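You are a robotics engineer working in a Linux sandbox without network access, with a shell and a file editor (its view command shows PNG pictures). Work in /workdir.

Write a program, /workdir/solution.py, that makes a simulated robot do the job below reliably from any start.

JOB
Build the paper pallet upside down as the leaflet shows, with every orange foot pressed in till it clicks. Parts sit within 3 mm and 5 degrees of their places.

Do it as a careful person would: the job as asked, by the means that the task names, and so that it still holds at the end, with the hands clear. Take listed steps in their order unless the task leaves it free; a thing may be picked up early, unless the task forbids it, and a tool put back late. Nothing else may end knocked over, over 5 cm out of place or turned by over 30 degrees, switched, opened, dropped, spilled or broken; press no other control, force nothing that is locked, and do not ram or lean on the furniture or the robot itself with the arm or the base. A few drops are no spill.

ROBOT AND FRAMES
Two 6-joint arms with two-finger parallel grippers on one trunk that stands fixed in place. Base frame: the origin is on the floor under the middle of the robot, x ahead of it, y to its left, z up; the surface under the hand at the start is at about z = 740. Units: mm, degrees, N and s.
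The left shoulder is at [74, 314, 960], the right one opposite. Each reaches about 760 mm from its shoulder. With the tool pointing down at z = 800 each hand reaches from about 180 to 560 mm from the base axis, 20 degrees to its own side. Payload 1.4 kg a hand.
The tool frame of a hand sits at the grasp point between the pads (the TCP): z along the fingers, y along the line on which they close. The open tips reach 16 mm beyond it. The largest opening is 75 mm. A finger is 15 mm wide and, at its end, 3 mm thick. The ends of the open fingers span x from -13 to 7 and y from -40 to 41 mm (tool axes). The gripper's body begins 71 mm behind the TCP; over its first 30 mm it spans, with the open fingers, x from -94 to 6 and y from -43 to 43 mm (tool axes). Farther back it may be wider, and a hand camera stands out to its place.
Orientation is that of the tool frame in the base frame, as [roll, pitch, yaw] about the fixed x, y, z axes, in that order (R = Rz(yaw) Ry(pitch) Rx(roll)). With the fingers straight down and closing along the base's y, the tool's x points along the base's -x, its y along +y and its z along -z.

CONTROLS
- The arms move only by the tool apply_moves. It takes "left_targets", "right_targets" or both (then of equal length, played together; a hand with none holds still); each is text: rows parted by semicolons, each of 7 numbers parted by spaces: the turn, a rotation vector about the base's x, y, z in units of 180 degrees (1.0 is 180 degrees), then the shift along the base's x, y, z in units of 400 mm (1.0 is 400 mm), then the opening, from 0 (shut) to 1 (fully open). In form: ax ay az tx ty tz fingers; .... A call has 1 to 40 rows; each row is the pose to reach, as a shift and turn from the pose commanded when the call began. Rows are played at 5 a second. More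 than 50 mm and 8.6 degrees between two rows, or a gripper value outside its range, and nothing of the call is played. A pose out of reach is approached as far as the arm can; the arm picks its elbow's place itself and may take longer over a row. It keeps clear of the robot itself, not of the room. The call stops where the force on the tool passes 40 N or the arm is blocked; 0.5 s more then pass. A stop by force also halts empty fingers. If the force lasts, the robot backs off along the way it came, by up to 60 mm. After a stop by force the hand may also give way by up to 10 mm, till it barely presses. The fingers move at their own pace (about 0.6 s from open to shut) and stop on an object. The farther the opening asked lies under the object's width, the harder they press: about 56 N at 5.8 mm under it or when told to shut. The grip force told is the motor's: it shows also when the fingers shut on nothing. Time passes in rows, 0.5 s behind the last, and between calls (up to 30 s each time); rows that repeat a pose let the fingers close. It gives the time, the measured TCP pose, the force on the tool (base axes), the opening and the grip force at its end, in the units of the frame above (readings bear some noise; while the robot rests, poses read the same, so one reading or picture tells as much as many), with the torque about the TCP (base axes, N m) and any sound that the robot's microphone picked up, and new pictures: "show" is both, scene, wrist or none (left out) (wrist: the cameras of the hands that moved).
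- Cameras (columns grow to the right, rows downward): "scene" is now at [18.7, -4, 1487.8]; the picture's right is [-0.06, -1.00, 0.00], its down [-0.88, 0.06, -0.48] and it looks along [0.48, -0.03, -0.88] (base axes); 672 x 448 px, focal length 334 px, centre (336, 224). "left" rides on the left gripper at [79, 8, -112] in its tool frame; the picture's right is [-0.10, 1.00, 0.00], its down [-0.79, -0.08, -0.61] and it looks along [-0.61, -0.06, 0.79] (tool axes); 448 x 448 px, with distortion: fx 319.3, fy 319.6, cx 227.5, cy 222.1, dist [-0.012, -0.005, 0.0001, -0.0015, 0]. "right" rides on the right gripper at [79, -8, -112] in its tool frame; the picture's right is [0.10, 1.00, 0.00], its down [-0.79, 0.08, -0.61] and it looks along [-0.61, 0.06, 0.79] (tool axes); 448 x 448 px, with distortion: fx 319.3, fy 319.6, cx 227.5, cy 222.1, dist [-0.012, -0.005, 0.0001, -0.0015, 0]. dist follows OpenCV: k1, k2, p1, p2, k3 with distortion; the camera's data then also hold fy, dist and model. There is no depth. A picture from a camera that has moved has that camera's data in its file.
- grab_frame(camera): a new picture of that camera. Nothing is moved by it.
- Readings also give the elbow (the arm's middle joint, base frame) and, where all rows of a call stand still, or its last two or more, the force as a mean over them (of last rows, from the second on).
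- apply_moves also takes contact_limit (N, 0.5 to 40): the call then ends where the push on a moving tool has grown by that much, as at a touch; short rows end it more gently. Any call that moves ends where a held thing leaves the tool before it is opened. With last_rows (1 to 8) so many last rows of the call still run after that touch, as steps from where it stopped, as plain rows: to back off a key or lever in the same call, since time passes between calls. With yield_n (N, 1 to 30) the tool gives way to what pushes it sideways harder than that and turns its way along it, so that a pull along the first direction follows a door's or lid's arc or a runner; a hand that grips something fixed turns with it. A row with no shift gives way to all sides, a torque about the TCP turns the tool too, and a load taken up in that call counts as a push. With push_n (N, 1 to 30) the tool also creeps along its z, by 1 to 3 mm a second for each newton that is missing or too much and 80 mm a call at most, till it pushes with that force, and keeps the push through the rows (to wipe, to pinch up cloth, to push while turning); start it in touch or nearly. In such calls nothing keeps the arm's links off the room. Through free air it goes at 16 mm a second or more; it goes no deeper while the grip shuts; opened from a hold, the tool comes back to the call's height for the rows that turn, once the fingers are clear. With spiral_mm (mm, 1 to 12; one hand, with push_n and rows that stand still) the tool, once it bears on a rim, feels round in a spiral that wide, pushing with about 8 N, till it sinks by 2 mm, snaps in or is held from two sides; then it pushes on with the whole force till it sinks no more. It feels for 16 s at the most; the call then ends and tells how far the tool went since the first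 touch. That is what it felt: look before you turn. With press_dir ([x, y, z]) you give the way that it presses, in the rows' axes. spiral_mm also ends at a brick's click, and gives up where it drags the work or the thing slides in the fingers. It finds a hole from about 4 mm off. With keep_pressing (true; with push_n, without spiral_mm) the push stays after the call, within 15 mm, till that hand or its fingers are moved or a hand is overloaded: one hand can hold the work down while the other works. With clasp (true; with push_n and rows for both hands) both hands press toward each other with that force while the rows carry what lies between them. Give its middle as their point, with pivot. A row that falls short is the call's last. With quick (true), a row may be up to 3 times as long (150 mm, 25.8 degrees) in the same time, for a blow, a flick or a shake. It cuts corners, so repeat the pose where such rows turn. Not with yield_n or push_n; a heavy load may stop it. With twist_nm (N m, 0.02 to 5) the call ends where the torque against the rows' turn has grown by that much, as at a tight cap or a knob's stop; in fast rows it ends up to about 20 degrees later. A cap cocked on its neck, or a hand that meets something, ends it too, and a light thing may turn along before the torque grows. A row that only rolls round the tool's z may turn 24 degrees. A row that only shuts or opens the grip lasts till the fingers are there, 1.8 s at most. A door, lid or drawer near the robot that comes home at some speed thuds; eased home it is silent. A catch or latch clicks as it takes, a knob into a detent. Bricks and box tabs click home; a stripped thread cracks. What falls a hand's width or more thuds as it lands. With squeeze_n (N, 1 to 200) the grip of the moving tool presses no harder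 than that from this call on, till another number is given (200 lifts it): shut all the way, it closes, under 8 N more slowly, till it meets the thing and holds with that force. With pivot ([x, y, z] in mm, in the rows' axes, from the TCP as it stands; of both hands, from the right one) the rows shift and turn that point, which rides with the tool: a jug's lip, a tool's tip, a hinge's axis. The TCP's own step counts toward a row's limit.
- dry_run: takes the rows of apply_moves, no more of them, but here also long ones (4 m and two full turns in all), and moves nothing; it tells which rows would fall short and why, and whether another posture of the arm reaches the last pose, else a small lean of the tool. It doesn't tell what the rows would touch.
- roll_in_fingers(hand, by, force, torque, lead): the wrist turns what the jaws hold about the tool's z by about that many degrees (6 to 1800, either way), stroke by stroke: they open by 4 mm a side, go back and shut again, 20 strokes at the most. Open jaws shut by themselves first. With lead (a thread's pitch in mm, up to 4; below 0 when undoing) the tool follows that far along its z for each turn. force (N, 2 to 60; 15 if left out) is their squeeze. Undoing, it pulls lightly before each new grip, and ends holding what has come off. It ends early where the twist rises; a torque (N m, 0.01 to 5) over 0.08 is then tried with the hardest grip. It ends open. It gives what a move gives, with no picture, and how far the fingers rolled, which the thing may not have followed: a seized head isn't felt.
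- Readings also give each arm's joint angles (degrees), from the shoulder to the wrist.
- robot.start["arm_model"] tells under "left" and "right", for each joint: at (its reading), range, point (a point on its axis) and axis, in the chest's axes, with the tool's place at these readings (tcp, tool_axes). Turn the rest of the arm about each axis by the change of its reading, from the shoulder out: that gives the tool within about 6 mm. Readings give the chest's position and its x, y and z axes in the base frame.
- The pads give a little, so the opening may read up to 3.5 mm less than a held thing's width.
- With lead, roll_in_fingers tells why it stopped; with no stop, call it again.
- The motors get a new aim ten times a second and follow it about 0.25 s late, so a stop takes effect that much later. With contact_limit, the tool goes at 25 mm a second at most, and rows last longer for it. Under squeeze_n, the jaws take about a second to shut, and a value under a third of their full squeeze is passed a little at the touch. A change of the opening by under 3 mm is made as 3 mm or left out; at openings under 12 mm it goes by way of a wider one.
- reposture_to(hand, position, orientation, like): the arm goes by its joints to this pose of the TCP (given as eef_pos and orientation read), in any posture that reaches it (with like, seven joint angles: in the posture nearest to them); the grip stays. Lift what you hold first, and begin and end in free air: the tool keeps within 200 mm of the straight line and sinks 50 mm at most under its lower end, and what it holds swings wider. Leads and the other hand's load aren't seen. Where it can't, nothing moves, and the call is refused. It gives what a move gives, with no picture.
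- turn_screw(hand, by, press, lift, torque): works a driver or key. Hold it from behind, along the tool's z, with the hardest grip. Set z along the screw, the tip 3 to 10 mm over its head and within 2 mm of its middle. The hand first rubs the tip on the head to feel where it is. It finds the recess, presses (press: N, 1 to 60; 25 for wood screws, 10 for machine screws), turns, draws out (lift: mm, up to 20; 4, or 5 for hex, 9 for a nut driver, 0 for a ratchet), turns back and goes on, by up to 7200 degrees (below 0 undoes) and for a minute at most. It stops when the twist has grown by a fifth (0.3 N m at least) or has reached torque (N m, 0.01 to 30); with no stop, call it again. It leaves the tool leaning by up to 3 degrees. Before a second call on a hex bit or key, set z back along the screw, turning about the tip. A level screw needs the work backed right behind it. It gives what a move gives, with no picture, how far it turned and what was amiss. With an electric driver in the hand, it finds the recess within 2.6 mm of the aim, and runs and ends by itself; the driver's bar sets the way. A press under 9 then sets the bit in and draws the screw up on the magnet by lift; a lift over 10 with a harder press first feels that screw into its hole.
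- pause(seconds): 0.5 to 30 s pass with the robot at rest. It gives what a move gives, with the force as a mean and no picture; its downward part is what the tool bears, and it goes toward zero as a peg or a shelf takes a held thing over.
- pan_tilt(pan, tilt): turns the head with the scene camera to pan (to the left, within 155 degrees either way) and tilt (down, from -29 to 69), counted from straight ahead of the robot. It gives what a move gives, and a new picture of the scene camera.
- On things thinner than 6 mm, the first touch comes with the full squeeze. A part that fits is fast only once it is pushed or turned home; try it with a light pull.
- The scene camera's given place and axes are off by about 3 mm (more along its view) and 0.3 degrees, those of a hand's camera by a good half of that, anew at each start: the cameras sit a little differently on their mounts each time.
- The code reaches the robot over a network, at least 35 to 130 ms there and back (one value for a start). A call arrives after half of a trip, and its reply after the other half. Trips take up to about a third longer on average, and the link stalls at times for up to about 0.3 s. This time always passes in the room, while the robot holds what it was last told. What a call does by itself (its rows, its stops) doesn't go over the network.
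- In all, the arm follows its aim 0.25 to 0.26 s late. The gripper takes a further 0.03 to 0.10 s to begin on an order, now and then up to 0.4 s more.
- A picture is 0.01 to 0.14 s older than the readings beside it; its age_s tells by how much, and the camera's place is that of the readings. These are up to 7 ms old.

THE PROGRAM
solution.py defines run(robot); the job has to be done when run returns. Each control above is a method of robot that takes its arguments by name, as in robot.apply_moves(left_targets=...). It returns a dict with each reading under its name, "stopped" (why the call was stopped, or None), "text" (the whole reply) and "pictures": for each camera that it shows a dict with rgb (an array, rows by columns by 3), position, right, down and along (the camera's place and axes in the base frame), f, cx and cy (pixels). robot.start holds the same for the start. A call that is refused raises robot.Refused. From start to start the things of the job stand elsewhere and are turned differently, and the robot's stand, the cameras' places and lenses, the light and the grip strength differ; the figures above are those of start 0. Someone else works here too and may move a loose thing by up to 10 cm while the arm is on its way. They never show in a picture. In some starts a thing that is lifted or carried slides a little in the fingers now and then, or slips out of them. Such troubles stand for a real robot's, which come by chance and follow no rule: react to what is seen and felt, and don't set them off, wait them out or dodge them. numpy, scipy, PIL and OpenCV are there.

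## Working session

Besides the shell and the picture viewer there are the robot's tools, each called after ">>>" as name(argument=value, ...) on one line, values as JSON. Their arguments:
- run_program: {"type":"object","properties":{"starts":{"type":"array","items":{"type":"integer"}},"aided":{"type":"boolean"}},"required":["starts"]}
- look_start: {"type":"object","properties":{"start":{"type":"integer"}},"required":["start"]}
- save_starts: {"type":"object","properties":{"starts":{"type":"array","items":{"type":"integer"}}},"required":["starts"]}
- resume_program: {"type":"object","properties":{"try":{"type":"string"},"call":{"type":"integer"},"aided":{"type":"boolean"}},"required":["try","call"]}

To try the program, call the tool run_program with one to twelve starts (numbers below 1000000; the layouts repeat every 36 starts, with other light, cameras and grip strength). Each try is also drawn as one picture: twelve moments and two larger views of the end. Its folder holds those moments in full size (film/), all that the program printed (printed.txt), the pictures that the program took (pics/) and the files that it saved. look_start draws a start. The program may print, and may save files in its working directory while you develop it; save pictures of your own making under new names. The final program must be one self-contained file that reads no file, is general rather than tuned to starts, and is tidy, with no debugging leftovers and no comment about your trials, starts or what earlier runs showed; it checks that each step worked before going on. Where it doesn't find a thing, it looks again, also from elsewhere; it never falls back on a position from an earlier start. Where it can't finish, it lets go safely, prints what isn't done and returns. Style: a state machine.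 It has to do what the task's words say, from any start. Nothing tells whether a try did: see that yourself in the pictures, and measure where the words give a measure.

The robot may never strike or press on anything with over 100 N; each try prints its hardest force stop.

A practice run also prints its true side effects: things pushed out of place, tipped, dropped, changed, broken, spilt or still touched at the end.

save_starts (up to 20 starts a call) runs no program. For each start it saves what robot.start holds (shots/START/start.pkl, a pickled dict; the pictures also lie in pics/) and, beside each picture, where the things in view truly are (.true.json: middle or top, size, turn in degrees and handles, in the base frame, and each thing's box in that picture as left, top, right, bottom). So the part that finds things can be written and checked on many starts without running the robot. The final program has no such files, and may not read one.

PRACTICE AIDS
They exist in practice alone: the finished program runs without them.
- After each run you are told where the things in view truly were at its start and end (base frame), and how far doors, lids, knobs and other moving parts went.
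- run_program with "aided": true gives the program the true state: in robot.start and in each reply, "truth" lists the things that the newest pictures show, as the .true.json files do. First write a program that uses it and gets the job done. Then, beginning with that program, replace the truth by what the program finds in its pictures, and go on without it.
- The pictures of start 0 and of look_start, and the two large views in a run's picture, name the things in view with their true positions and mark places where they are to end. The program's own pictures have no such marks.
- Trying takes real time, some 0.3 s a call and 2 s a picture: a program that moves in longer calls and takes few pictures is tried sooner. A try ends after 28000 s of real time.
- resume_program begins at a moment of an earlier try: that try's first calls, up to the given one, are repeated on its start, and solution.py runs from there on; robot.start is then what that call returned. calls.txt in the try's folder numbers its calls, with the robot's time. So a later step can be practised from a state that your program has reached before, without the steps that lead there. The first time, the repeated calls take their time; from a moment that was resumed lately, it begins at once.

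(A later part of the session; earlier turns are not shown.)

```bash
cd /workdir && cat src/e_plan.py src/f_survey.py
```

```text
# ------------------------------------------------------------------ grasps

DOWN = np.diag([-1.0, 1, -1])
PAD = np.array([-3.0, 0, 1])
FINGER_END = 16.0
ROBOT_BODY = [Part("robot", pose((0, 0, 585)), [(np.array([166.0, 440, 300]), 0.0, False)]),
              Part("robot", pose((0, 0, 1200)), [(np.array([60.0, 60, 400]), 0.0, True)])] + [
              Part("robot", pose(arm_base(side)), [(np.array([55.0, 55, 90]), 0.0, True)]) for side in SIDES]


def finger_rows(width):
    """Slices through a finger, from its tip back: z, least and greatest x, inner and outer y."""
    z = np.array([14.0, 4, -8, -21, -35, -49, -63])
    back = np.interp(z, [-58, -48, -35, -20, 0, 16], [-94, -72, -53, -36, -16, -6])
    return np.c_[z, back, np.full(7, 6.0), np.full(7, width / 2), width / 2 + 4 + 0.3 * (14 - z)]


def hand_balls(side, width):
    """Balls that fill the hand at an opening: x, y, z and radius in the tool's frame."""
    balls = [(x, y, -84, 18) for x in (-80, -56, -32, -8) for y in (-28, 0, 28)]
    balls += [(-44, 0, -125, 38), (-44, 0, -190, 68), (25, 0, -128, 12), (55, 0, -128, 12), (87, 8 * SIDES[side], -123, 20)]
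    for z, back, front, inner, outer in finger_rows(width):
        radius = (outer - inner) / 2
        for x in np.linspace(back + radius, front - radius, 2 if z > 0 else 4):
            balls += [(x, sense * (inner + radius), z, radius) for sense in (-1, 1)]
    return np.array(balls)


def part_balls(part):
    if part.kind == "runner":
        return np.array([(x, y, 0, 11) for x in np.linspace(-142, 142, 15) for y in (-20, 0, 20)])
    return np.array([(0, 0, z, 26) for z in ((-24, 0, 28) if part.kind == "foot" else (-16, 16))])


def clearance(tools, balls, obstacles):
    """For each tool pose, the least gap between its balls and the table or the obstacles, up to 30."""
    points = (tools[:, :3, :3] @ balls[:, :3].T + tools[:, :3, 3:]).transpose(0, 2, 1).reshape(-1, 3)
    radii = np.tile(balls[:, 3], len(tools))
    low, high = points.T - radii - 30, points.T + radii + 30
    gaps = np.minimum(points[:, 2] - TABLE - radii, 30)
    for obstacle in obstacles:
        least, most = obstacle.bounds()
        near = np.flatnonzero((low[0] < most[0]) & (high[0] > least[0]) & (low[1] < most[1]) & (high[1] > least[1])
                              & (low[2] < most[2]))
        gaps[near] = np.minimum(gaps[near], obstacle.distance(points[near]) - radii[near])
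    return gaps.reshape(len(tools), -1).min(axis=1)


class Grasp:
    """A way to hold a part: how far along it, how the hand leans against it, and the width held.

    An awkward grasp may also stop short of the part's middle, or close askew to it.
    With no width, it is a touch with the tips of the shut fingers.
    """

    def __init__(self, along, lean, width, cost=0.0, short=0.0, skew=0.0):
        self.along, self.lean, self.width, self.cost, self.short, self.skew = along, lean, width, cost, short, skew
        self.opening = 72 if skew else min(width + 16, 72) if width else 0
        self.point = PAD + short * UP if width else np.array([-6 * np.sign(lean), 0, FINGER_END])

    def tools(self, part, side):
        """The tool poses that hold the part in this way."""
        turn = rot_y(self.lean) @ DOWN
        if part.kind == "runner":
            tip = FINGER_END * math.cos(math.radians(self.lean)) + 6 * abs(math.sin(math.radians(self.lean)))
            return part.at @ SPINS[[0, len(SPINS) // 2]] @ pose((self.along, 0, tip - 4.5), turn)
        first = UP if abs(part.axis[2]) < 0.8 else part.place - arm_base(side)
        across = unit(np.cross(part.axis, first))
        frame = pose(part.place + part.axis * self.along, np.c_[np.cross(across, part.axis), across, part.axis])
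        return frame @ SPINS @ pose(turn=rot_x(self.skew) @ turn) @ pose(-self.point)


def hole_slant(along, lean):
    """How slantwise the hand's camera sees the best hole of a runner that is held in this way; infinite if it sees none."""
    holes = (np.array([[-HOLE_OUT, 0, 0], [HOLE_OUT, 0, 0]]) - [along, 0, 0]) @ rot_y(lean) @ DOWN
    angles = np.degrees(np.arctan2(79 - holes[:, 0], 115 + holes[:, 2]))
    return np.where((angles > 9) & (angles < 51), np.abs(angles - lean), np.inf).min()


SPINS = np.array([pose(turn=rot_z(angle)) for angle in range(0, 360, 12)])
GRASPS = {
    "core": [Grasp(16, lean, 44, 0.004 * abs(lean)) for lean in range(-64, 65, 8)]
            + [Grasp(21, lean, 44, 0.5 + (short / 11) ** 2, short) for lean in (-56, -62, -66, -69) for short in (7, 13, 19)],
    "foot": [Grasp(35, lean, 48, 0.008 * abs(lean)) for lean in range(-84, 85, 6)],
    "runner": [Grasp(along, lean, 58, 0.01 * abs(along) + (hole_slant(along, lean) / 50) ** 2)
               for along in range(-90, 91, 15) for lean in range(-45, 28, 9) if hole_slant(along, lean) < 90],
}
PRESSES = [Grasp(FOOT_HALF, lean, 0) for lean in range(-60, 31, 6)]
STROKE = Grasp(0, 0, 0)
AWKWARD_GRASPS = {
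    "core": [Grasp(along, lean, 44, (short / 11) ** 2, short) for along in (-16, 0, 16, 23) for short in (0, 7, 13, 19)
             for lean in range(-132, 133, 6)],
    "foot": [Grasp(along, sense * lean, width, (short / 9) ** 2 + (skew / 22) ** 2, short, skew)
             for along, width in ((35, 48), (8, 34), (-14, 34), (-30, 34)) for short in (0, 6, 11) for skew in (0, -18, 18, -34, 34)
             for lean in range(24, 157, 12) for sense in (-1, 1)],
    "runner": [Grasp(along, lean, 58, 0.01 * abs(along)) for along in range(-125, 126, 25) for lean in range(-60, 61, 15)],
}


def backed_off(tools, share=1.0):
    """Where the hand waits and looks before it goes in to these poses."""
    out = np.array(tools)
    out[..., :3, 3] += share * (35 * UP - 55 * out[..., :3, 2])
    return out


def raised(tools, by):
    out = np.array(tools)
    out[..., 2, 3] += by
    return out


def reach_costs(arm, tools, width, obstacles):
    """How awkward it is to go to each pose, back off from it and lift from it; infinite if it can't be done."""
    ways = np.array([tools, backed_off(tools, 0.35), backed_off(tools), raised(tools, 70)])
    beyond = overreach(arm.side, arm.calibration.nominal(ways))
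    ways[..., :3, 3] -= beyond
    beyond = np.linalg.norm(beyond, axis=-1)
    joints = arm.calibration.joints(ways)
    room = np.minimum(joint_room(joints[0]), joint_room(joints[1:]).min(axis=0) + 2)
    costs = np.full(len(tools), np.inf)
    fit = np.flatnonzero((room > 3) & (beyond[0] == 0) & (beyond[1] < 4) & (tools[:, 2, 2] < 0.15))
    if len(fit):
        gap = clearance(ways[:3, fit].reshape(-1, 4, 4), hand_balls(arm.side, width), obstacles).reshape(3, -1).min(axis=0)
        lean, stretch = np.arccos(-tools[fit, 2, 2].clip(-1, 1)), joints[0, fit, 2] - FOREARM_BEND - 8
        costs[fit] = (np.where(gap > 0.5, 2.5 * np.exp(-gap.clip(0) / 4), np.inf) + 2 * np.exp(-room[fit] / 8)
                      + 2 * np.exp(-stretch / 10) + 0.6 * lean ** 2 + 0.5 * np.abs(tools[fit, 2, 1]) + tools[fit, 2, 1] ** 2)
    return costs


class Stand:
    """A pose in which a part rests, with the cost and the best tool pose for each arm and grasp there."""

    def __init__(self, part, arms, grasps, obstacles, cost=0.0):
        self.part, self.cost = part, cost
        self.options = [(arm, grasp) for arm in arms for grasp in grasps]
        tools = np.array([grasp.tools(part, arm.side) for arm, grasp in self.options])
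        costs = np.empty(tools.shape[:2])
        for arm, opening in {(arm, grasp.opening) for arm, grasp in self.options}:
            these = [(a, grasp.opening) == (arm, opening) for a, grasp in self.options]
            costs[these] = reach_costs(arm, tools[these].reshape(-1, 4, 4), opening, obstacles).reshape(-1, tools.shape[1])
        self.costs = costs.min(axis=1) + [grasp.cost / 2 for _, grasp in self.options]
        self.tools = tools[np.arange(len(tools)), costs.argmin(axis=1)]


class Transfer:
    """One arm taking a part at one tool pose and putting it down at another."""

    def __init__(self, part, arm, grasp, take, put, cost, goal=None):
        self.part, self.arm, self.grasp, self.take, self.put = part, arm, grasp, take, put
        self.cost, self.origin, self.goal, self.slot = cost, part.at, goal, None

    @classmethod
    def between(cls, source, target):
        costs = source.costs + target.costs + source.cost + target.cost
        best = int(costs.argmin())
        return cls(source.part, *source.options[best], source.tools[best], target.tools[best], costs[best], target.part.at)


def cheapest_route(sources, relays, targets):
    """The cheapest chain of up to three transfers from a source to a target: its cost and its first transfer."""
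    onward = {target: 0.0 for target in targets}
    for _ in range(2):
        onward.update({relay: min(Transfer.between(relay, stand).cost + rest for stand, rest in onward.items())
                       for relay in relays})
    routes = [(Transfer.between(source, stand), rest) for source in sources for stand, rest in onward.items()]
    return min(((first.cost + rest, first) for first, rest in routes), key=lambda route: route[0], default=(np.inf, None))


# ------------------------------------------------------------------ survey

COUNTS = {"deck": 1, "foot": 6, "runner": 3, "core": 6}
LEAFLET_LEAN, LEAFLET_HEIGHT = 23.0, 297.0


def resting_poses(kind, place):
    """The ways in which a part can rest on a level surface at this place, each with how unusual it is."""
    poses = []
    for tilt, height in RESTS[kind]:
        if kind in ("deck", "runner"):
            headings = range(0, 180, 3)
        else:
            headings = range(0, 180 if kind == "core" else 360, 12) if 0 < tilt < 180 else [0]
        odd = {90: 0.1, 180: 0.05}.get(tilt, 0.0)
        poses += [(pose(place + height * UP, rot_z(turn) @ rot_y(tilt)), odd) for turn in headings]
    return poses


def level_grid(middle, half, pitch):
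    steps = np.arange(-round(half / pitch), round(half / pitch) + 1) * pitch
    x, y = np.meshgrid(steps, steps)
    return middle + np.dstack([x, y, 0 * x])


def widened(mask, pixels):
    return cv2.dilate(mask, cv2.getStructuringElement(cv2.MORPH_ELLIPSE, (2 * pixels + 1,) * 2))


def table_outline(view):
    """The corners of the blue table top."""
    near = np.zeros_like(view.free)
    paint(near, view.pixels(np.array([(x, y, TABLE) for x in (140, 1150) for y in (-1000, 1000)])), 1)
    blue = cv2.morphologyEx((view.warmth < -0.1).astype(np.uint8) & near, cv2.MORPH_OPEN, np.ones((4, 4)))
    pieces = cv2.findContours(blue, cv2.RETR_EXTERNAL, cv2.CHAIN_APPROX_SIMPLE)[0]
    pieces = [piece for piece in pieces if cv2.contourArea(piece) > 2500]
    return view.on_level(cv2.convexHull(np.vstack(pieces))[:, 0], TABLE) if pieces else None


def depth_inside(outline, points):
    """How far the points lie inside a convex outline."""
    inward = unit(np.cross(UP, np.roll(outline, 1, axis=0) - outline))
    inward *= np.sign(((outline.mean(axis=0) - outline) * inward).sum(axis=1))[:, None]
    return (points @ inward.T - (outline * inward).sum(axis=1)).min(axis=1)


class Survey:
    """Finds the parts in one picture: outlines are matched with the colours, then fitted to the edges."""

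    def __init__(self, view, outline):
        self.view = view
        self.card = ramp(view.warmth, -0.05, 0.2)
        self.orange = ramp(view.redness, 0.2, 0.5) * widened((view.redness > 0.53).astype(np.uint8), 2)
        rows, columns = np.indices(view.free.shape)[:, ::2, ::2]
        inside = depth_inside(outline, view.on_level(np.c_[columns.ravel(), rows.ravel()], TABLE)) > 0
        self.table = cv2.resize(inside.reshape(rows.shape).astype(np.uint8), view.free.shape[::-1]) & view.free

    def leaflet(self):
        """The leaflet, from the line along which its white margin meets the table."""
        view = self.view
        paper = (view.warmth > -0.08) & (view.warmth < 0.3) & (view.light > np.median(view.light[self.table > 0]) + 0.3)
        paper = cv2.morphologyEx(paper.astype(np.uint8) & self.table, cv2.MORPH_OPEN, np.ones((2, 2)))
        outlines = cv2.findContours(paper, cv2.RETR_EXTERNAL, cv2.CHAIN_APPROX_SIMPLE)[0]
        for hull in sorted(map(cv2.convexHull, outlines), key=cv2.contourArea, reverse=True)[:3]:
            corners = view.on_level(cv2.approxPolyDP(hull, 2.5, True)[:, 0], TABLE)
            sides = [(a, b) for a, b in zip(corners, np.roll(corners, 1, axis=0)) if abs(a[1] - b[1]) > 200]
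            if sides:
                a, b = min(sides, key=lambda side: side[0][0] + side[1][0])
                turn = rot_z(heading(np.cross(b - a, UP) * np.sign(b[1] - a[1]))) @ rot_y(LEAFLET_LEAN)
                half = np.array([20, np.linalg.norm(b - a) / 2 + 15, LEAFLET_HEIGHT / 2 + 5])
                return Part("leaflet", pose((a + b) / 2 + turn @ [16, 0, LEAFLET_HEIGHT / 2], turn), [(half, 0.0, False)])
        return None

    def evidence(self, kind, known):
        """Per pixel: 1 where it looks like an unknown part of this kind, -1 where it can't be one."""
        looks = self.orange if kind == "foot" else self.card * (1 - self.orange)
        evidence = (2 * looks - 1 + (self.orange if kind != "foot" else 0)) * self.table
        for part in sorted(known, key=lambda part: part.kind != "deck"):
            covered = widened(self.view.shape_of(part.hulls()), 1) > 0
            if part.kind == "deck" and kind != "foot" and covered.any():
                evidence[covered] = self._against_deck(kind, part, covered)[covered]
            elif part.kind == kind or kind != "foot":
                evidence[covered] = -0.15
            elif part.kind == "leaflet":
                evidence[covered] = np.minimum(evidence[covered], 0.05)
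        return evidence.astype(np.float32)

    def _against_deck(self, kind, deck, covered):
        view = self.view
        duller = ramp(np.median(view.redness[covered]) - view.redness, 0.02, 0.09)
        lighter = view.light - np.median(view.light[covered])
        looks = duller * (ramp(lighter, 0.0, 0.2) if kind == "runner" else ramp(-lighter, 0.05, 0.3))
        evidence = 1.8 * looks - 0.8
        marks = view.shape_of(carry(deck.at, circle(np.array([x, y, DECK_HALF[2]]), 27, 12, 0)[:, :3]) for x, y in HOLES)
        top = view.shape_of([deck.hulls()[0][1::2]])
        return np.where((marks > 0) | (cv2.erode(top, np.ones((3, 3))) == 0), -0.1, evidence)

    def matches(self, kind, evidence, place):
        """Resting parts near this place whose outlines cover the evidence well, each with how well."""
        view, half = self.view, SOLIDS[kind][0][0]
        size = np.linalg.norm(half) + 45
        pitch, level = size / 45, place + half.min() * UP
        patch = view.sample(evidence, view.pixels(level_grid(level, size + 0.8 * np.linalg.norm(half) + 15, pitch)))
        found = []
        for at, odd in resting_poses(kind, place):
            shape = np.zeros((91, 91), np.float32)
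            for hull in Part(kind, at).hulls():
                cast = view.eye + (hull - view.eye) * ((level[2] - view.eye[2]) / (hull[:, 2:] - view.eye[2]))
                paint(shape, (cast - level)[:, :2] / pitch + 45, 1)
            inner = cv2.matchTemplate(patch, shape, cv2.TM_CCORR)
            around = cv2.matchTemplate(patch, widened(shape, 2) - shape, cv2.TM_CCORR)
            _, top, _, spot = cv2.minMaxLoc(inner - 0.6 * around)
            shift = (np.array(spot) - (len(inner) - 1) / 2) * pitch
            found.append((top * (1 - odd), Part(kind, shifted(at, np.r_[shift, 0])), inner[spot[::-1]] / shape.sum() - odd))
        return [match[1:] for match in sorted(found, key=lambda match: -match[0])[:6 if kind == "foot" else 3]]

    def likeliest(self, kind, evidence, place, known):
        """The part near this place that suits colours and edges best, and how well, up to 1."""
        best = (None, 0.0)
        for part, cover in self.matches(kind, evidence, place):
            if cover > 0.3:
                slack = 10 if kind in ("deck", "runner") else 4
                fit = Fit(self.view, [part], [Freedom.level([part], slack, 5)], known).refine((4, 3, 2))
                best = max(best, (part, 0.6 * fit.share(part) + 0.4 * cover), key=lambda match: match[1])
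        return best

    def find(self, kind, known):
        """The likeliest part of this kind besides the known things, or None."""
        view, evidence = self.view, self.evidence(kind, known)
        thickness = cv2.distanceTransform((cv2.GaussianBlur(evidence, (0, 0), 1.2) > 0.1).astype(np.uint8), cv2.DIST_L2, 3)
        best = (None, 0.5)
        for _ in range(10):
            _, thickest, _, seed = cv2.minMaxLoc(thickness)
            if thickest < 2 or best[1] > 0.8:
                break
            place, higher = (view.on_level([seed], level + 22)[0] - 22 * UP for level in (TABLE, TABLE + 2 * DECK_HALF[2]))
            if any(part.kind == "deck" and part.distance(higher - 5 * UP) < 0 for part in known):
                place = higher
            best = max(best, self.likeliest(kind, evidence, place, known), key=lambda match: match[1])
            cv2.circle(thickness, seed, int(1.5 * thickest) + 4, 0, -1)
        self.last = best[1]  #DEV
        return best[0]
```

```bash
cd /workdir && cat src/g_pallet.py src/h_planner.py
```

```text
# ------------------------------------------------------------------ pallet

STEPS = ("core", "runner", "foot")
CORE_SEAT = DECK_HALF[2] - RECESS_DEPTH + CORE_HALF
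RUNNER_SEAT = CORE_SEAT + CORE_HALF - RUNNER_BORE_DEPTH + RUNNER_HALF[2]
FOOT_SEAT = RUNNER_SEAT + RUNNER_HALF[2] - FLANGE_UNDER
MARKS = {"core": [(0, 0, -CORE_HALF), (0, 0, CORE_HALF)], "runner": [(-HOLE_OUT, 0, 0), (HOLE_OUT, 0, 0)],
         "foot": [(0, 0, FLANGE_UNDER)]}
PLAY = {"core": 1.3, "runner": 1.0, "foot": 0.0}
LET_GO = {"core": 0.0, "runner": 0.0, "foot": 38.0}
FIRST_TOUCH = {"core": RECESS_DEPTH, "runner": RUNNER_BORE_DEPTH, "foot": FOOT_HALF + FLANGE_UNDER - LET_GO["foot"]}


class Slot:
    """A place of the finished pallet, the slots that it rests on, and the part that fills it."""

    def __init__(self, kind, deck, on_deck, supports=()):
        self.kind, self.deck, self.on_deck, self.supports = kind, deck, on_deck, supports
        self.part, self.clicked, self.presses = None, False, 0

    @property
    def at(self):
        return self.deck.at @ self.on_deck

    @property
    def release(self):
        """The pose in which the hand lets the part go."""
        return raised(self.at, LET_GO[self.kind])

    @property
    def aim(self):
        """The pose of release, as the parts beneath truly lie."""
        aim, beneath = self.release, [slot.part for slot in self.supports]
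        if self.kind == "runner":
            first, second = (core.place for core in beneath)
            aim = pose(np.r_[(first + second)[:2] / 2, aim[2, 3]], rot_z(heading(second - first)))
        elif self.kind == "foot":
            aim[:2, 3] = min(carry(beneath[0].at, MARKS["runner"]), key=lambda hole: np.linalg.norm(hole - aim[:3, 3]))[:2]
        return aim

    def trial(self, part, failed):
        """The pose to aim the part at, ever farther to alternate sides after so many failed tries."""
        way = rot_z(heading(self.at[:3, 0]) + (180 if self.kind == "runner" else 137) * failed)[:, 0]
        return shifted(nearest_pose(part, self.aim), way * min(1.8 * failed, 1.2 + 0.5 * failed))

    def heights(self, part):
        """How far the part's marks lie above the pose of release."""
        return carry(part.at, MARKS[self.kind])[:, 2] - carry(nearest_pose(part, self.release), MARKS[self.kind])[:, 2]

    def holds(self, part):
        """Whether the part sits in this slot, as far as pictures can tell."""
        off = carry(part.at, MARKS[self.kind]) - carry(nearest_pose(part, self.at), MARKS[self.kind])
        return np.linalg.norm(off[:, :2], axis=1).max() < 6 and off[:, 2].max() < {"core": 4, "runner": 3, "foot": 8}[self.kind]

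    def settled(self, part):
        """The part's pose as far as this slot allows it."""
        middle = np.r_[self.aim[:2, 3], self.at[2, 3]]
        off = (part.place - middle) * [1, 1, 0]
        return pose(middle + unit(off) * min(np.linalg.norm(off), PLAY[self.kind]), rot_z(heading(part.at[:, 0])))

    def guesses(self):
        """The poses that a part may have come to here: seated, on the rim, or caught in it askew."""
        poses = [self.at, raised(self.at, {"core": RECESS_DEPTH, "runner": RUNNER_BORE_DEPTH, "foot": 30}[self.kind])]
        if self.kind == "core":
            poses += [nudged(self.at, np.r_[5 * (way + UP), 15 * np.cross(UP, way)]) for way in SPINS[::4, :3, 0]]
        return poses

    def shows_hole(self, view):
        """Whether the hole for a core shows its grey floor, or the hole for a foot its dark inside."""
        if self.kind == "core":
            floor = self.at[:3, 3] - CORE_HALF * UP
            return view.sample(view.warmth, view.pixels(floor + 5 * unit((floor - view.eye) * [1, 1, 0]))[None])[0] < 0.35
        top = raised(self.supports[0].part.at, RUNNER_HALF[2])
        light = view.sample(view.light, view.pixels(np.vstack([np.r_[self.aim[:2, 3], top[2, 3]],
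                                                               carry(top, [(x, 18, 0) for x in (-70, 0, 70)])])))
        return light[0] < np.median(light[1:]) - 0.75

    @property
    def ready(self):
        return self.part is None and all(support.part for support in self.supports)

    def fill(self, part):
        self.part, self.clicked, self.presses = part, False, 0
        if part:
            part.at = self.settled(part)


def pallet_slots(deck):
    cores = {(x, y): Slot("core", deck, pose((x, y, CORE_SEAT))) for x, y in HOLES}
    runners = {x: Slot("runner", deck, pose((x, 0, RUNNER_SEAT), rot_z(90)), [cores[x, -HOLE_OUT], cores[x, HOLE_OUT]])
               for x in COLUMNS}
    return [*cores.values(), *runners.values()] + [Slot("foot", deck, pose((x, y, FOOT_SEAT)), [runners[x]]) for x, y in HOLES]


def nearest_pose(part, at):
    """Of the poses that look just like `at`, the one nearest to the part's own."""
    if part.kind in ("deck", "runner"):
        return at if at[:3, 0] @ part.at[:3, 0] > 0 else at @ pose(turn=rot_z(180))
    reversed_ = part.kind == "core" and part.axis @ at[:3, 2] < 0
    return pose(at[:3, 3], swing(part.axis, -at[:3, 2] if reversed_ else at[:3, 2]) @ part.at[:3, :3])


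class World:
    """What is known of the table: its outline, the leaflet, the deck, the parts and the pallet's slots."""

    def __init__(self):
        self.outline = self.leaflet = self.deck = None
        self.parts, self.slots = [], []
        self.scene_error, self.jolted = np.eye(4), False

    @property
    def things(self):
        return [thing for thing in (self.deck, self.leaflet) if thing] + self.parts

    def seated(self):
        return [slot.part for slot in self.slots if slot.part]

    def loose(self, kind=None):
        return [part for part in self.parts if part not in self.seated() and kind in (None, part.kind)]

    def missing(self, kind):
        return COUNTS[kind] - sum(part.kind == kind for part in self.parts)

    def ground(self, place):
        """The point of the table or the deck beneath this place."""
        on_deck = self.deck.distance(np.r_[place[:2], self.deck.place[2]]) < 0
        return np.r_[place[:2], TABLE + 2 * DECK_HALF[2] * on_deck]

    def slot_at(self, part):
        """The slot, ready for its part, at which this part lies; or None."""
        return next((slot for slot in self.slots if slot.kind == part.kind and slot.ready
                     and np.linalg.norm(slot.at[:2, 3] - part.place[:2]) < 20 and part.place[2] > slot.at[2, 3] - 8), None)

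    def forget(self, part):
        self.parts.remove(part)
        for slot in self.slots:
            if slot.part is part:
                slot.fill(None)

    def discover(self, view):
        """Finds table, leaflet and deck in a picture of the scene camera, and how that camera sits."""
        self.outline = table_outline(view)
        if self.outline is None:
            return False
        survey = Survey(view, self.outline)
        self.leaflet = survey.leaflet()
        self.deck = survey.find("deck", self.things)
        if self.deck:
            given = view.camera
            mount = Freedom(None, view.eye, np.diag([2.5, 2.5, 4, 0.25, 0.25, 0.25]))
            Fit(view, [self.deck], [mount, Freedom.level([self.deck], 20, 2)]).refine((3, 2, 2))
            self.scene_error, view.camera = inverse(given) @ view.camera, given
            self.slots = pallet_slots(self.deck)
        return self.deck is not None

    def follow_deck(self, survey):
        """Notices if the deck has been moved; tells whether it was found."""
        deck, riders = Part("deck", self.deck.at), self.seated()
        fit = Fit(survey.view, [deck], [Freedom.level([deck], 4, 1.5)], self.parts).refine((4, 3, 2, 2))
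        if fit.share(deck) < 0.55:
            deck = survey.find("deck", [thing for thing in self.things if thing not in [self.deck] + riders])
            if deck is None:
                return False
        motion = nearest_pose(self.deck, deck.at) @ inverse(self.deck.at)
        corners = self.deck.hulls()[0]
        say("deck", np.abs(carry(motion, corners) - corners).max(), fit.share(fit.parts[0]))  #DEV
        if np.abs(carry(motion, corners) - corners).max() > 1.5:
            for thing in [self.deck] + riders:
                thing.at = motion @ thing.at
        self.jolted = False
        return True

    def follow_seated(self, view):
        """Forgets the parts that have left their slots."""
        for slot in self.slots[::-1]:
            if slot.part and not any(slot in other.supports for other in self.slots if other.part):
                part = Part(slot.kind, slot.part.at)
                fit = Fit(view, [part], [Freedom.level([part], 1.5, 1)], [thing for thing in self.things if thing is not slot.part])
                if slot.shows_hole(view) if slot.kind == "foot" else fit.refine((3, 2, 2)).contradicts(part):
                    say("lost", part.kind, slot.part.place, "seated", fit.shown, fit.matched)  #DEV
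                    self.forget(slot.part)

    def follow_loose(self, view, held):
        """Fits the loose parts to a picture, and forgets those that aren't where they were."""
        for part in [part for part in self.loose() if part not in held]:
            at = part.at
            fit = Fit(view, [part], [Freedom.level([part], 4, 4)], self.things).refine((3, 2, 2))
            if np.linalg.norm(part.place - at[:3, 3]) < 3:
                part.at = at
            if fit.shown[0] > 12 and fit.share(part) < 0.6:
                say("lost", part.kind, at[:3, 3], fit.shown, fit.matched)  #DEV
                self.forget(part)

    def seek_in_slot(self, view, slot):
        """The part that lies unknown at this slot, or None."""
        if any(part.distance(slot.at[:3, 3]) < 10 for part in self.loose()) or slot.kind != "runner" and slot.shows_hole(view):
            return None
        parts = [Part(slot.kind, at) for at in slot.guesses()]
        shares = [Fit(view, [part], [Freedom.level([part], 1.5, 1.5)], self.things).refine((2, 2)).share(part) for part in parts]
        shares[0] += 0.15
        if slot.kind == "foot" or max(shares) > 0.6:
            say("found in slot", slot.kind, slot.at[:3, 3], np.array(shares) * 100)  #DEV
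            return parts[np.argmax(shares)]
        return None

    def seek_parts(self, survey):
        """Looks for the missing parts: in the slots, then on the table and the deck."""
        for slot in self.slots:
            part = slot.ready and self.missing(slot.kind) and self.seek_in_slot(survey.view, slot)
            if part:
                self.parts.append(part)
        for kind in ("foot", "runner", "core"):
            while self.missing(kind):
                part = survey.find(kind, self.things)
                if part is None:
                    break
                say("found", part.kind, part.place, part.axis, round(survey.last, 2))  #DEV
                self.parts.append(part)

    def update(self, view, held):
        """Brings all up to date from a picture of the scene camera; tells whether the deck was found."""
        if self.deck is None and not self.discover(view):
            return False
        view.camera = view.camera @ self.scene_error
        survey = Survey(view, self.outline)
        if not self.follow_deck(survey):
            return False
        self.follow_seated(view)
        self.follow_loose(view, held)
        self.seek_parts(survey)
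        return True


# ---------------------------------------------------------------- planning

RELAY_COST, RAKE_COST = 0.9, 1.1
DECK_SHIFT = 40.0
RAKE_TURNS = np.array([rot_z(yaw) @ rot_y(-lean) @ DOWN @ rot_z(roll)
                       for yaw in (-20, 0, 20) for lean in range(22, 77, 6) for roll in range(-90, 91, 30)])


class Planner:
    """Chooses the next transfer: straight to a slot, by way of a free spot, or to get at a part."""

    def __init__(self, arms, world):
        self.arms, self.world = arms, world
        self.fetched = []

    def nearest_arm(self, place):
        return min(self.arms, key=lambda arm: np.linalg.norm(place - arm_base(arm.side)))

    def stand(self, part, things, cost=0.0, grasps=None):
        obstacles = [thing for thing in things if thing is not part] + ROBOT_BODY
        return Stand(part, self.arms, grasps or GRASPS[part.kind], obstacles, cost)

    def target(self, slot, things):
        """The stand in a slot. A foot is held so that the camera sees its end and the hole."""
        stand = self.stand(Part(slot.kind, slot.release), things)
        if slot.kind == "foot":
            stand.costs += [np.inf if not -57 < grasp.lean < 15 else 0.04 * max(grasp.lean + 6, 0) for _, grasp in stand.options]
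        return stand

    def free_spots(self, things, room):
        """Spots of the table with this much room round them, the roomiest of each patch, with their room."""
        spots = []
        for corner in [np.array([x, y, TABLE]) for x in (300, 440, 580) for y in range(-600, 601, 150)]:
            patch = level_grid(corner, 70, 14).reshape(-1, 3)
            gaps = np.min([thing.distance(patch + 15 * UP) for thing in things + ROBOT_BODY], axis=0)
            gaps = np.minimum(gaps, depth_inside(self.world.outline, patch) - 30)
            best = (np.minimum(gaps, room + 40) - 0.05 * np.linalg.norm(patch - corner, axis=1)).argmax()
            if gaps[best] > room:
                spots.append((patch[best], gaps[best]))
        return spots

    def relays(self, kind):
        """Stands in which the part is upright and can be taken afresh, also by the other arm."""
        deck, things = self.world.deck, self.world.things
        height = {"core": CORE_HALF, "runner": RUNNER_HALF[2], "foot": FOOT_HALF}[kind]
        lanes = [(a + b) / 2 for a, b in zip(COLUMNS, COLUMNS[1:])]
        poses = [(deck.at @ pose((x, y, DECK_HALF[2] + height), rot_z(90)), 0.3 * (kind == "foot"))
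                 for x in lanes for y in ((0,) if kind == "runner" else (-90, 0, 90))]
        if kind != "runner":
            poses += [(pose(spot + height * UP), 0.3 * math.exp((50 - gap) / 20))
                      for spot, gap in self.free_spots(things, 50) if abs(spot[1]) < 520]
        others = [thing for thing in things if thing is not deck]
        return [self.stand(Part(kind, at), things, RELAY_COST + cost) for at, cost in poses
                if clearance(raised(at, 15)[None], part_balls(Part(kind, at)), others)[0] > 12]

    def route(self, parts, slots):
        """The cost and the first transfer of the best route from one of these parts to one of these slots."""
        things = self.world.things
        if slots[0].kind == "runner" and parts:
            base = arm_base(self.nearest_arm(np.mean([part.place for part in self.world.loose("runner")], axis=0)).side)
            slots = [max(slots, key=lambda slot: np.linalg.norm(slot.at[:3, 3] - base))]
        targets = [self.target(slot, [thing for thing in things if [thing] != parts]) for slot in slots]
        sources = [self.stand(part, things, part.failures) for part in parts]
        sources = [source for source in sources if np.isfinite(source.costs).any()]
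        cost, first = cheapest_route(sources, [], targets)
        if sources and cost > 2 * RELAY_COST + 1:
            cost, first = cheapest_route(sources, self.relays(slots[0].kind), targets)
        if first:
            first.slot = next((slot for slot in slots if np.allclose(slot.release, first.goal)), None)
        return cost, first

    def placement(self, part, arm, grasp, take, spots, others):
        """The transfer that sets the part, held at this tool pose, down on the handiest of these spots."""
        across = unit(take[:3, 1] - part.axis * (take[:3, 1] @ part.axis))
        level = np.array([np.cross(across, part.axis), across, part.axis]) @ part.at[:3, :3]
        rests = [(sense * tilt, height) for tilt, height in RESTS[part.kind][:2] for sense in ((1, -1) if tilt else (1,))]
        rests += [(180, CORE_HALF)] * (part.kind == "core")
        rests = [pose(height * UP, rot_y(tilt) @ level) for tilt, height in rests]
        rests.append(shifted(nearest_pose(part, part.at_rest(0)), -part.place * [1, 1, 0]))
        goals = np.array([pose(spot, rot_z(turn)) @ rest for spot, _ in spots for rest in rests for turn in range(0, 360, 20)])
        puts, out = goals @ inverse(part.at) @ take, (goals[:, :3, 3] - arm_base(arm.side))[:, :2]
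        costs = np.repeat([math.exp((48 - gap) / 20) for _, gap in spots], len(goals) // len(spots))
        costs += ((np.linalg.norm(out, axis=1) - 400) / 130) ** 2 + 0.4 * (1 + (unit(out) * goals[:, :2, 2]).sum(axis=1))
        costs += 3.0 * (part.kind == "core") * (np.abs(goals[:, 2, 2]) < 0.5)
        costs += 0.5 * reach_costs(arm, puts, grasp.opening, others + ROBOT_BODY)
        for best in np.argsort(costs)[:np.isfinite(costs).sum()]:
            if clearance(raised(goals[best], 8)[None], part_balls(part), others)[0] > 0:
                return Transfer(part, arm, grasp, take, puts[best], costs[best], goals[best])
        return None

    def spots_for(self, part, others):
        return self.free_spots(others, 60 if part.kind == "runner" else 48)

    def set_aside(self, hand, grasp):
        """The transfer that frees a hand of what it holds, or None."""
        part = Part(hand.held.kind, hand.tool @ hand.hold)
        others = [thing for thing in self.world.things if thing is not hand.held]
        spots = self.spots_for(part, others)
        return self.placement(part, hand, grasp, hand.tool, spots, others) if spots else None

    def fetch(self, part, things, away_from=None):
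        """The transfer that sets the part down where it is easy to take, or None."""
        others = [thing for thing in things if thing is not part]
        stand = Stand(part, self.arms, AWKWARD_GRASPS[part.kind], things + ROBOT_BODY)
        spots = [(spot, gap) for spot, gap in self.spots_for(part, others)
                 if away_from is None or np.linalg.norm(spot - away_from) > 200]
        best, order = None, np.argsort(stand.costs)
        for option in np.r_[order[:6], order[6:120:8]] if spots else ():
            if stand.costs[option] + 0.3 < (best.cost if best else np.inf):
                transfer = self.placement(part, *stand.options[option], stand.tools[option], spots, others)
                if transfer:
                    transfer.cost += stand.costs[option]
                    best = transfer if best is None or transfer.cost < best.cost else best
        rake = self.rake(part, others) if away_from is None and not (best and best.cost < 2.2) else None
        return min(filter(None, (best, rake)), key=lambda transfer: transfer.cost, default=None)

    def rake_ways(self, part, home, others):
        """Costs, directions and lengths of the best clear ways homeward; a lying part rolls broadside."""
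        ways = []
        for way in [rot_z(angle) @ home for angle in range(-48, 49, 12)]:
            poses = np.array([shifted(part.at, length * way + 8 * UP) for length in range(15, 91, 15)])
            gaps = clearance(poses, part_balls(part), others)
            length = 15 * np.cumprod(gaps > min(gaps[0], 2) - 1).sum()
            if length >= 45:
                ways.append((3 * (way @ part.axis) ** 2 + 30 / (length * way @ home), way, length))
        return sorted(ways, key=lambda way: way[0])[:2]

    def rake(self, part, others):
        """The stroke of the shut fingers, over a far part or in a core's bore, that draws it nearer; or None."""
        arm = self.nearest_arm(part.place)
        home = (arm_base(arm.side) - part.place) * [1, 1, 0]
        if part.kind == "runner" or np.linalg.norm(home) < 600:
            return None
        upright, balls, best = abs(part.axis[2]) > 0.8, hand_balls(arm.side, 0), None
        top = part.place + UP * (part.bounds()[1][2] - part.place[2] if upright else SOLIDS[part.kind][0][0][0])
        by_bore = upright and part.kind == "core"
        hooks = np.array([(-short, 8, 1.5 + short / 8) for short in (0, 4, 8)] if by_bore else
                         [(behind, depth, 25 / behind - depth / 30) for behind in (32, 40, 48, 56) for depth in (3, 10, 17)])
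        turns = rot_z(heading(-home)) @ RAKE_TURNS
        for way_cost, way, length in self.rake_ways(part, unit(home), others):
            tips = np.array([pose(top - behind * way - depth * UP, turn) for behind, depth, _ in hooks for turn in turns])
            tools, (behind, depth, costs) = tips @ pose(-FINGER_END * UP), np.repeat(hooks, len(turns), axis=0).T
            costs = RAKE_COST + costs + way_cost + 0.35 * reach_costs(arm, tools, 0, others + ROBOT_BODY)
            options = np.argsort(costs)[:np.isfinite(costs).sum()]
            if len(options) and not by_bore:
                options = options[clearance(tools[options], balls, [part]) > -2]
            for option in options[:60]:
                stroke = 60 if by_bore else min(length + 15, 2 * behind[option])
                twist = np.r_[stroke * way - (21 - depth[option]) * UP, 12 * np.cross(unit(home), UP)]
                path = np.array([nudged(tips[option], share * twist) for share in (0.25, 0.5, 0.75, 1)]) @ pose(-FINGER_END * UP)
                if (costs[option] < (best.cost if best else np.inf) and clearance(path, balls, others).min() > 1
                        and not overreach(arm.side, arm.calibration.nominal(path)).any()):
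                    best = Transfer(part, arm, STROKE, tools[option], path[-1], costs[option], shifted(part.at, 0.6 * stroke * way))
        return best

    def ways_to_fetch(self, part):
        """Costs and transfers that bring a part within easy reach, or clear a neighbour out of its way."""
        things, fetch = self.world.things, self.fetch(part, self.world.things)
        again = 2.5 * self.fetched.count(part) + part.failures
        ways = [(fetch.cost + again, fetch)] if fetch else []
        if not fetch or fetch.cost + again > 4:
            others = [other for other in self.world.loose() if 0 < np.linalg.norm(other.place - part.place) < 230]
            for other in sorted(others, key=lambda other: np.linalg.norm(other.place - part.place))[:3]:
                fetch = self.fetch(other, things, part.place)
                if fetch:
                    freed = self.fetch(part, [thing for thing in things if thing is not other])
                    own = 0.5 * fetch.cost + 2.5 * self.fetched.count(other) + other.failures
                    ways.append((own + again + (freed.cost if freed else 12), fetch))
        return ways

    def walled_in(self):
        """The loose feet that would be much harder to take once cores and runners stand on the deck."""
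        world = self.world
        fixed = [thing for thing in world.things if thing.kind not in STEPS] + ROBOT_BODY
        built = [Part(slot.kind, slot.at) for slot in world.slots]

        def cost(foot, obstacles):
            return min(Stand(foot, self.arms, AWKWARD_GRASPS["foot"], obstacles + [foot]).costs.min(), 20)

        return [foot for foot in world.loose("foot") if world.deck.distance(foot.place) < 130 and foot not in self.fetched
                and cost(foot, fixed + built) > max(cost(foot, fixed) + 0.7, 1.8)]

    def in_the_way(self, slots):
        """The loose parts that lie where the parts of these slots have to go."""
        points = np.vstack([carry(raised(slot.at, up), part_balls(slot)[:, :3]) for slot in slots for up in (0, 30)])
        room = 12 if slots[0].kind == "runner" else 28
        return [part for part in self.world.loose() if part.distance(points).min() < room]

    def next_transfer(self, slots):
        """What to move next so that one of these slots gets filled, or None."""
        ways = [] if self.world.seated() else [way for foot in self.walled_in() for way in self.ways_to_fetch(foot)]
        ways = [way for way in ways if way[0] < 10]
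        if not ways:
            parts = self.in_the_way(slots)[:1] or self.world.loose(slots[0].kind)
            ways = [self.route([part for part in parts if part.kind == slots[0].kind], slots)]
            if ways[0][0] > 6.5:
                ways += [(cost + 3.5, fetch) for part in parts for cost, fetch in self.ways_to_fetch(part)]
        cost, best = min(ways, key=lambda way: way[0])
        return best if np.isfinite(cost) else None

    def hardest_slot(self, deck):
        """The cost of the hardest slot with the deck lying so."""
        things, worst = [deck] + [thing for thing in self.world.things if thing.kind == "leaflet"], 0.0
        for slot in pallet_slots(deck):
            worst = max(worst, min(self.target(slot, things).costs.min(), 20))
            things.append(Part(slot.kind, slot.at))
        return worst

    def deck_shift(self):
        """If a slot is hardly within reach: the pull at one of the deck's holes that helps most; else None."""
        deck = self.world.deck
        others = [thing for thing in self.world.things if thing is not deck] + ROBOT_BODY
        least, best = self.hardest_slot(deck) - 0.7, None
        for x, y in HOLES if least > 1.6 else ():
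            way = unit(deck.at[:3, :3] @ [x, y, 0])
            moved = Part("deck", shifted(deck.at, DECK_SHIFT * way))
            crowding = sum(2.0 for other in self.world.parts if min(moved.distance(hull).min() for hull in other.hulls()) < 3)
            if min(other.distance(moved.hulls()[0]).min() for other in others if other.kind not in STEPS) < 5:
                continue
            cost = self.hardest_slot(moved) + crowding
            hole = Part("foot", deck.at @ pose((x, y, -FOOT_HALF - 3)))
            stand = Stand(hole, self.arms, [grasp for grasp in PRESSES if abs(grasp.lean) < 20], others)
            option = stand.costs.argmin()
            if cost < least and np.isfinite(stand.costs[option]):
                hook = stand.tools[option]
                least, best = cost, Transfer(deck, *stand.options[option], hook, shifted(hook, (DECK_SHIFT + 11) * way), cost)
        return best

    def press(self, slot):
        """The arm and the tool pose with which to press a foot, or None."""
        stand = self.stand(slot.part, self.world.things, grasps=PRESSES)
        option = stand.costs.argmin()
        return (stand.options[option][0], stand.tools[option]) if np.isfinite(stand.costs[option]) else None
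```

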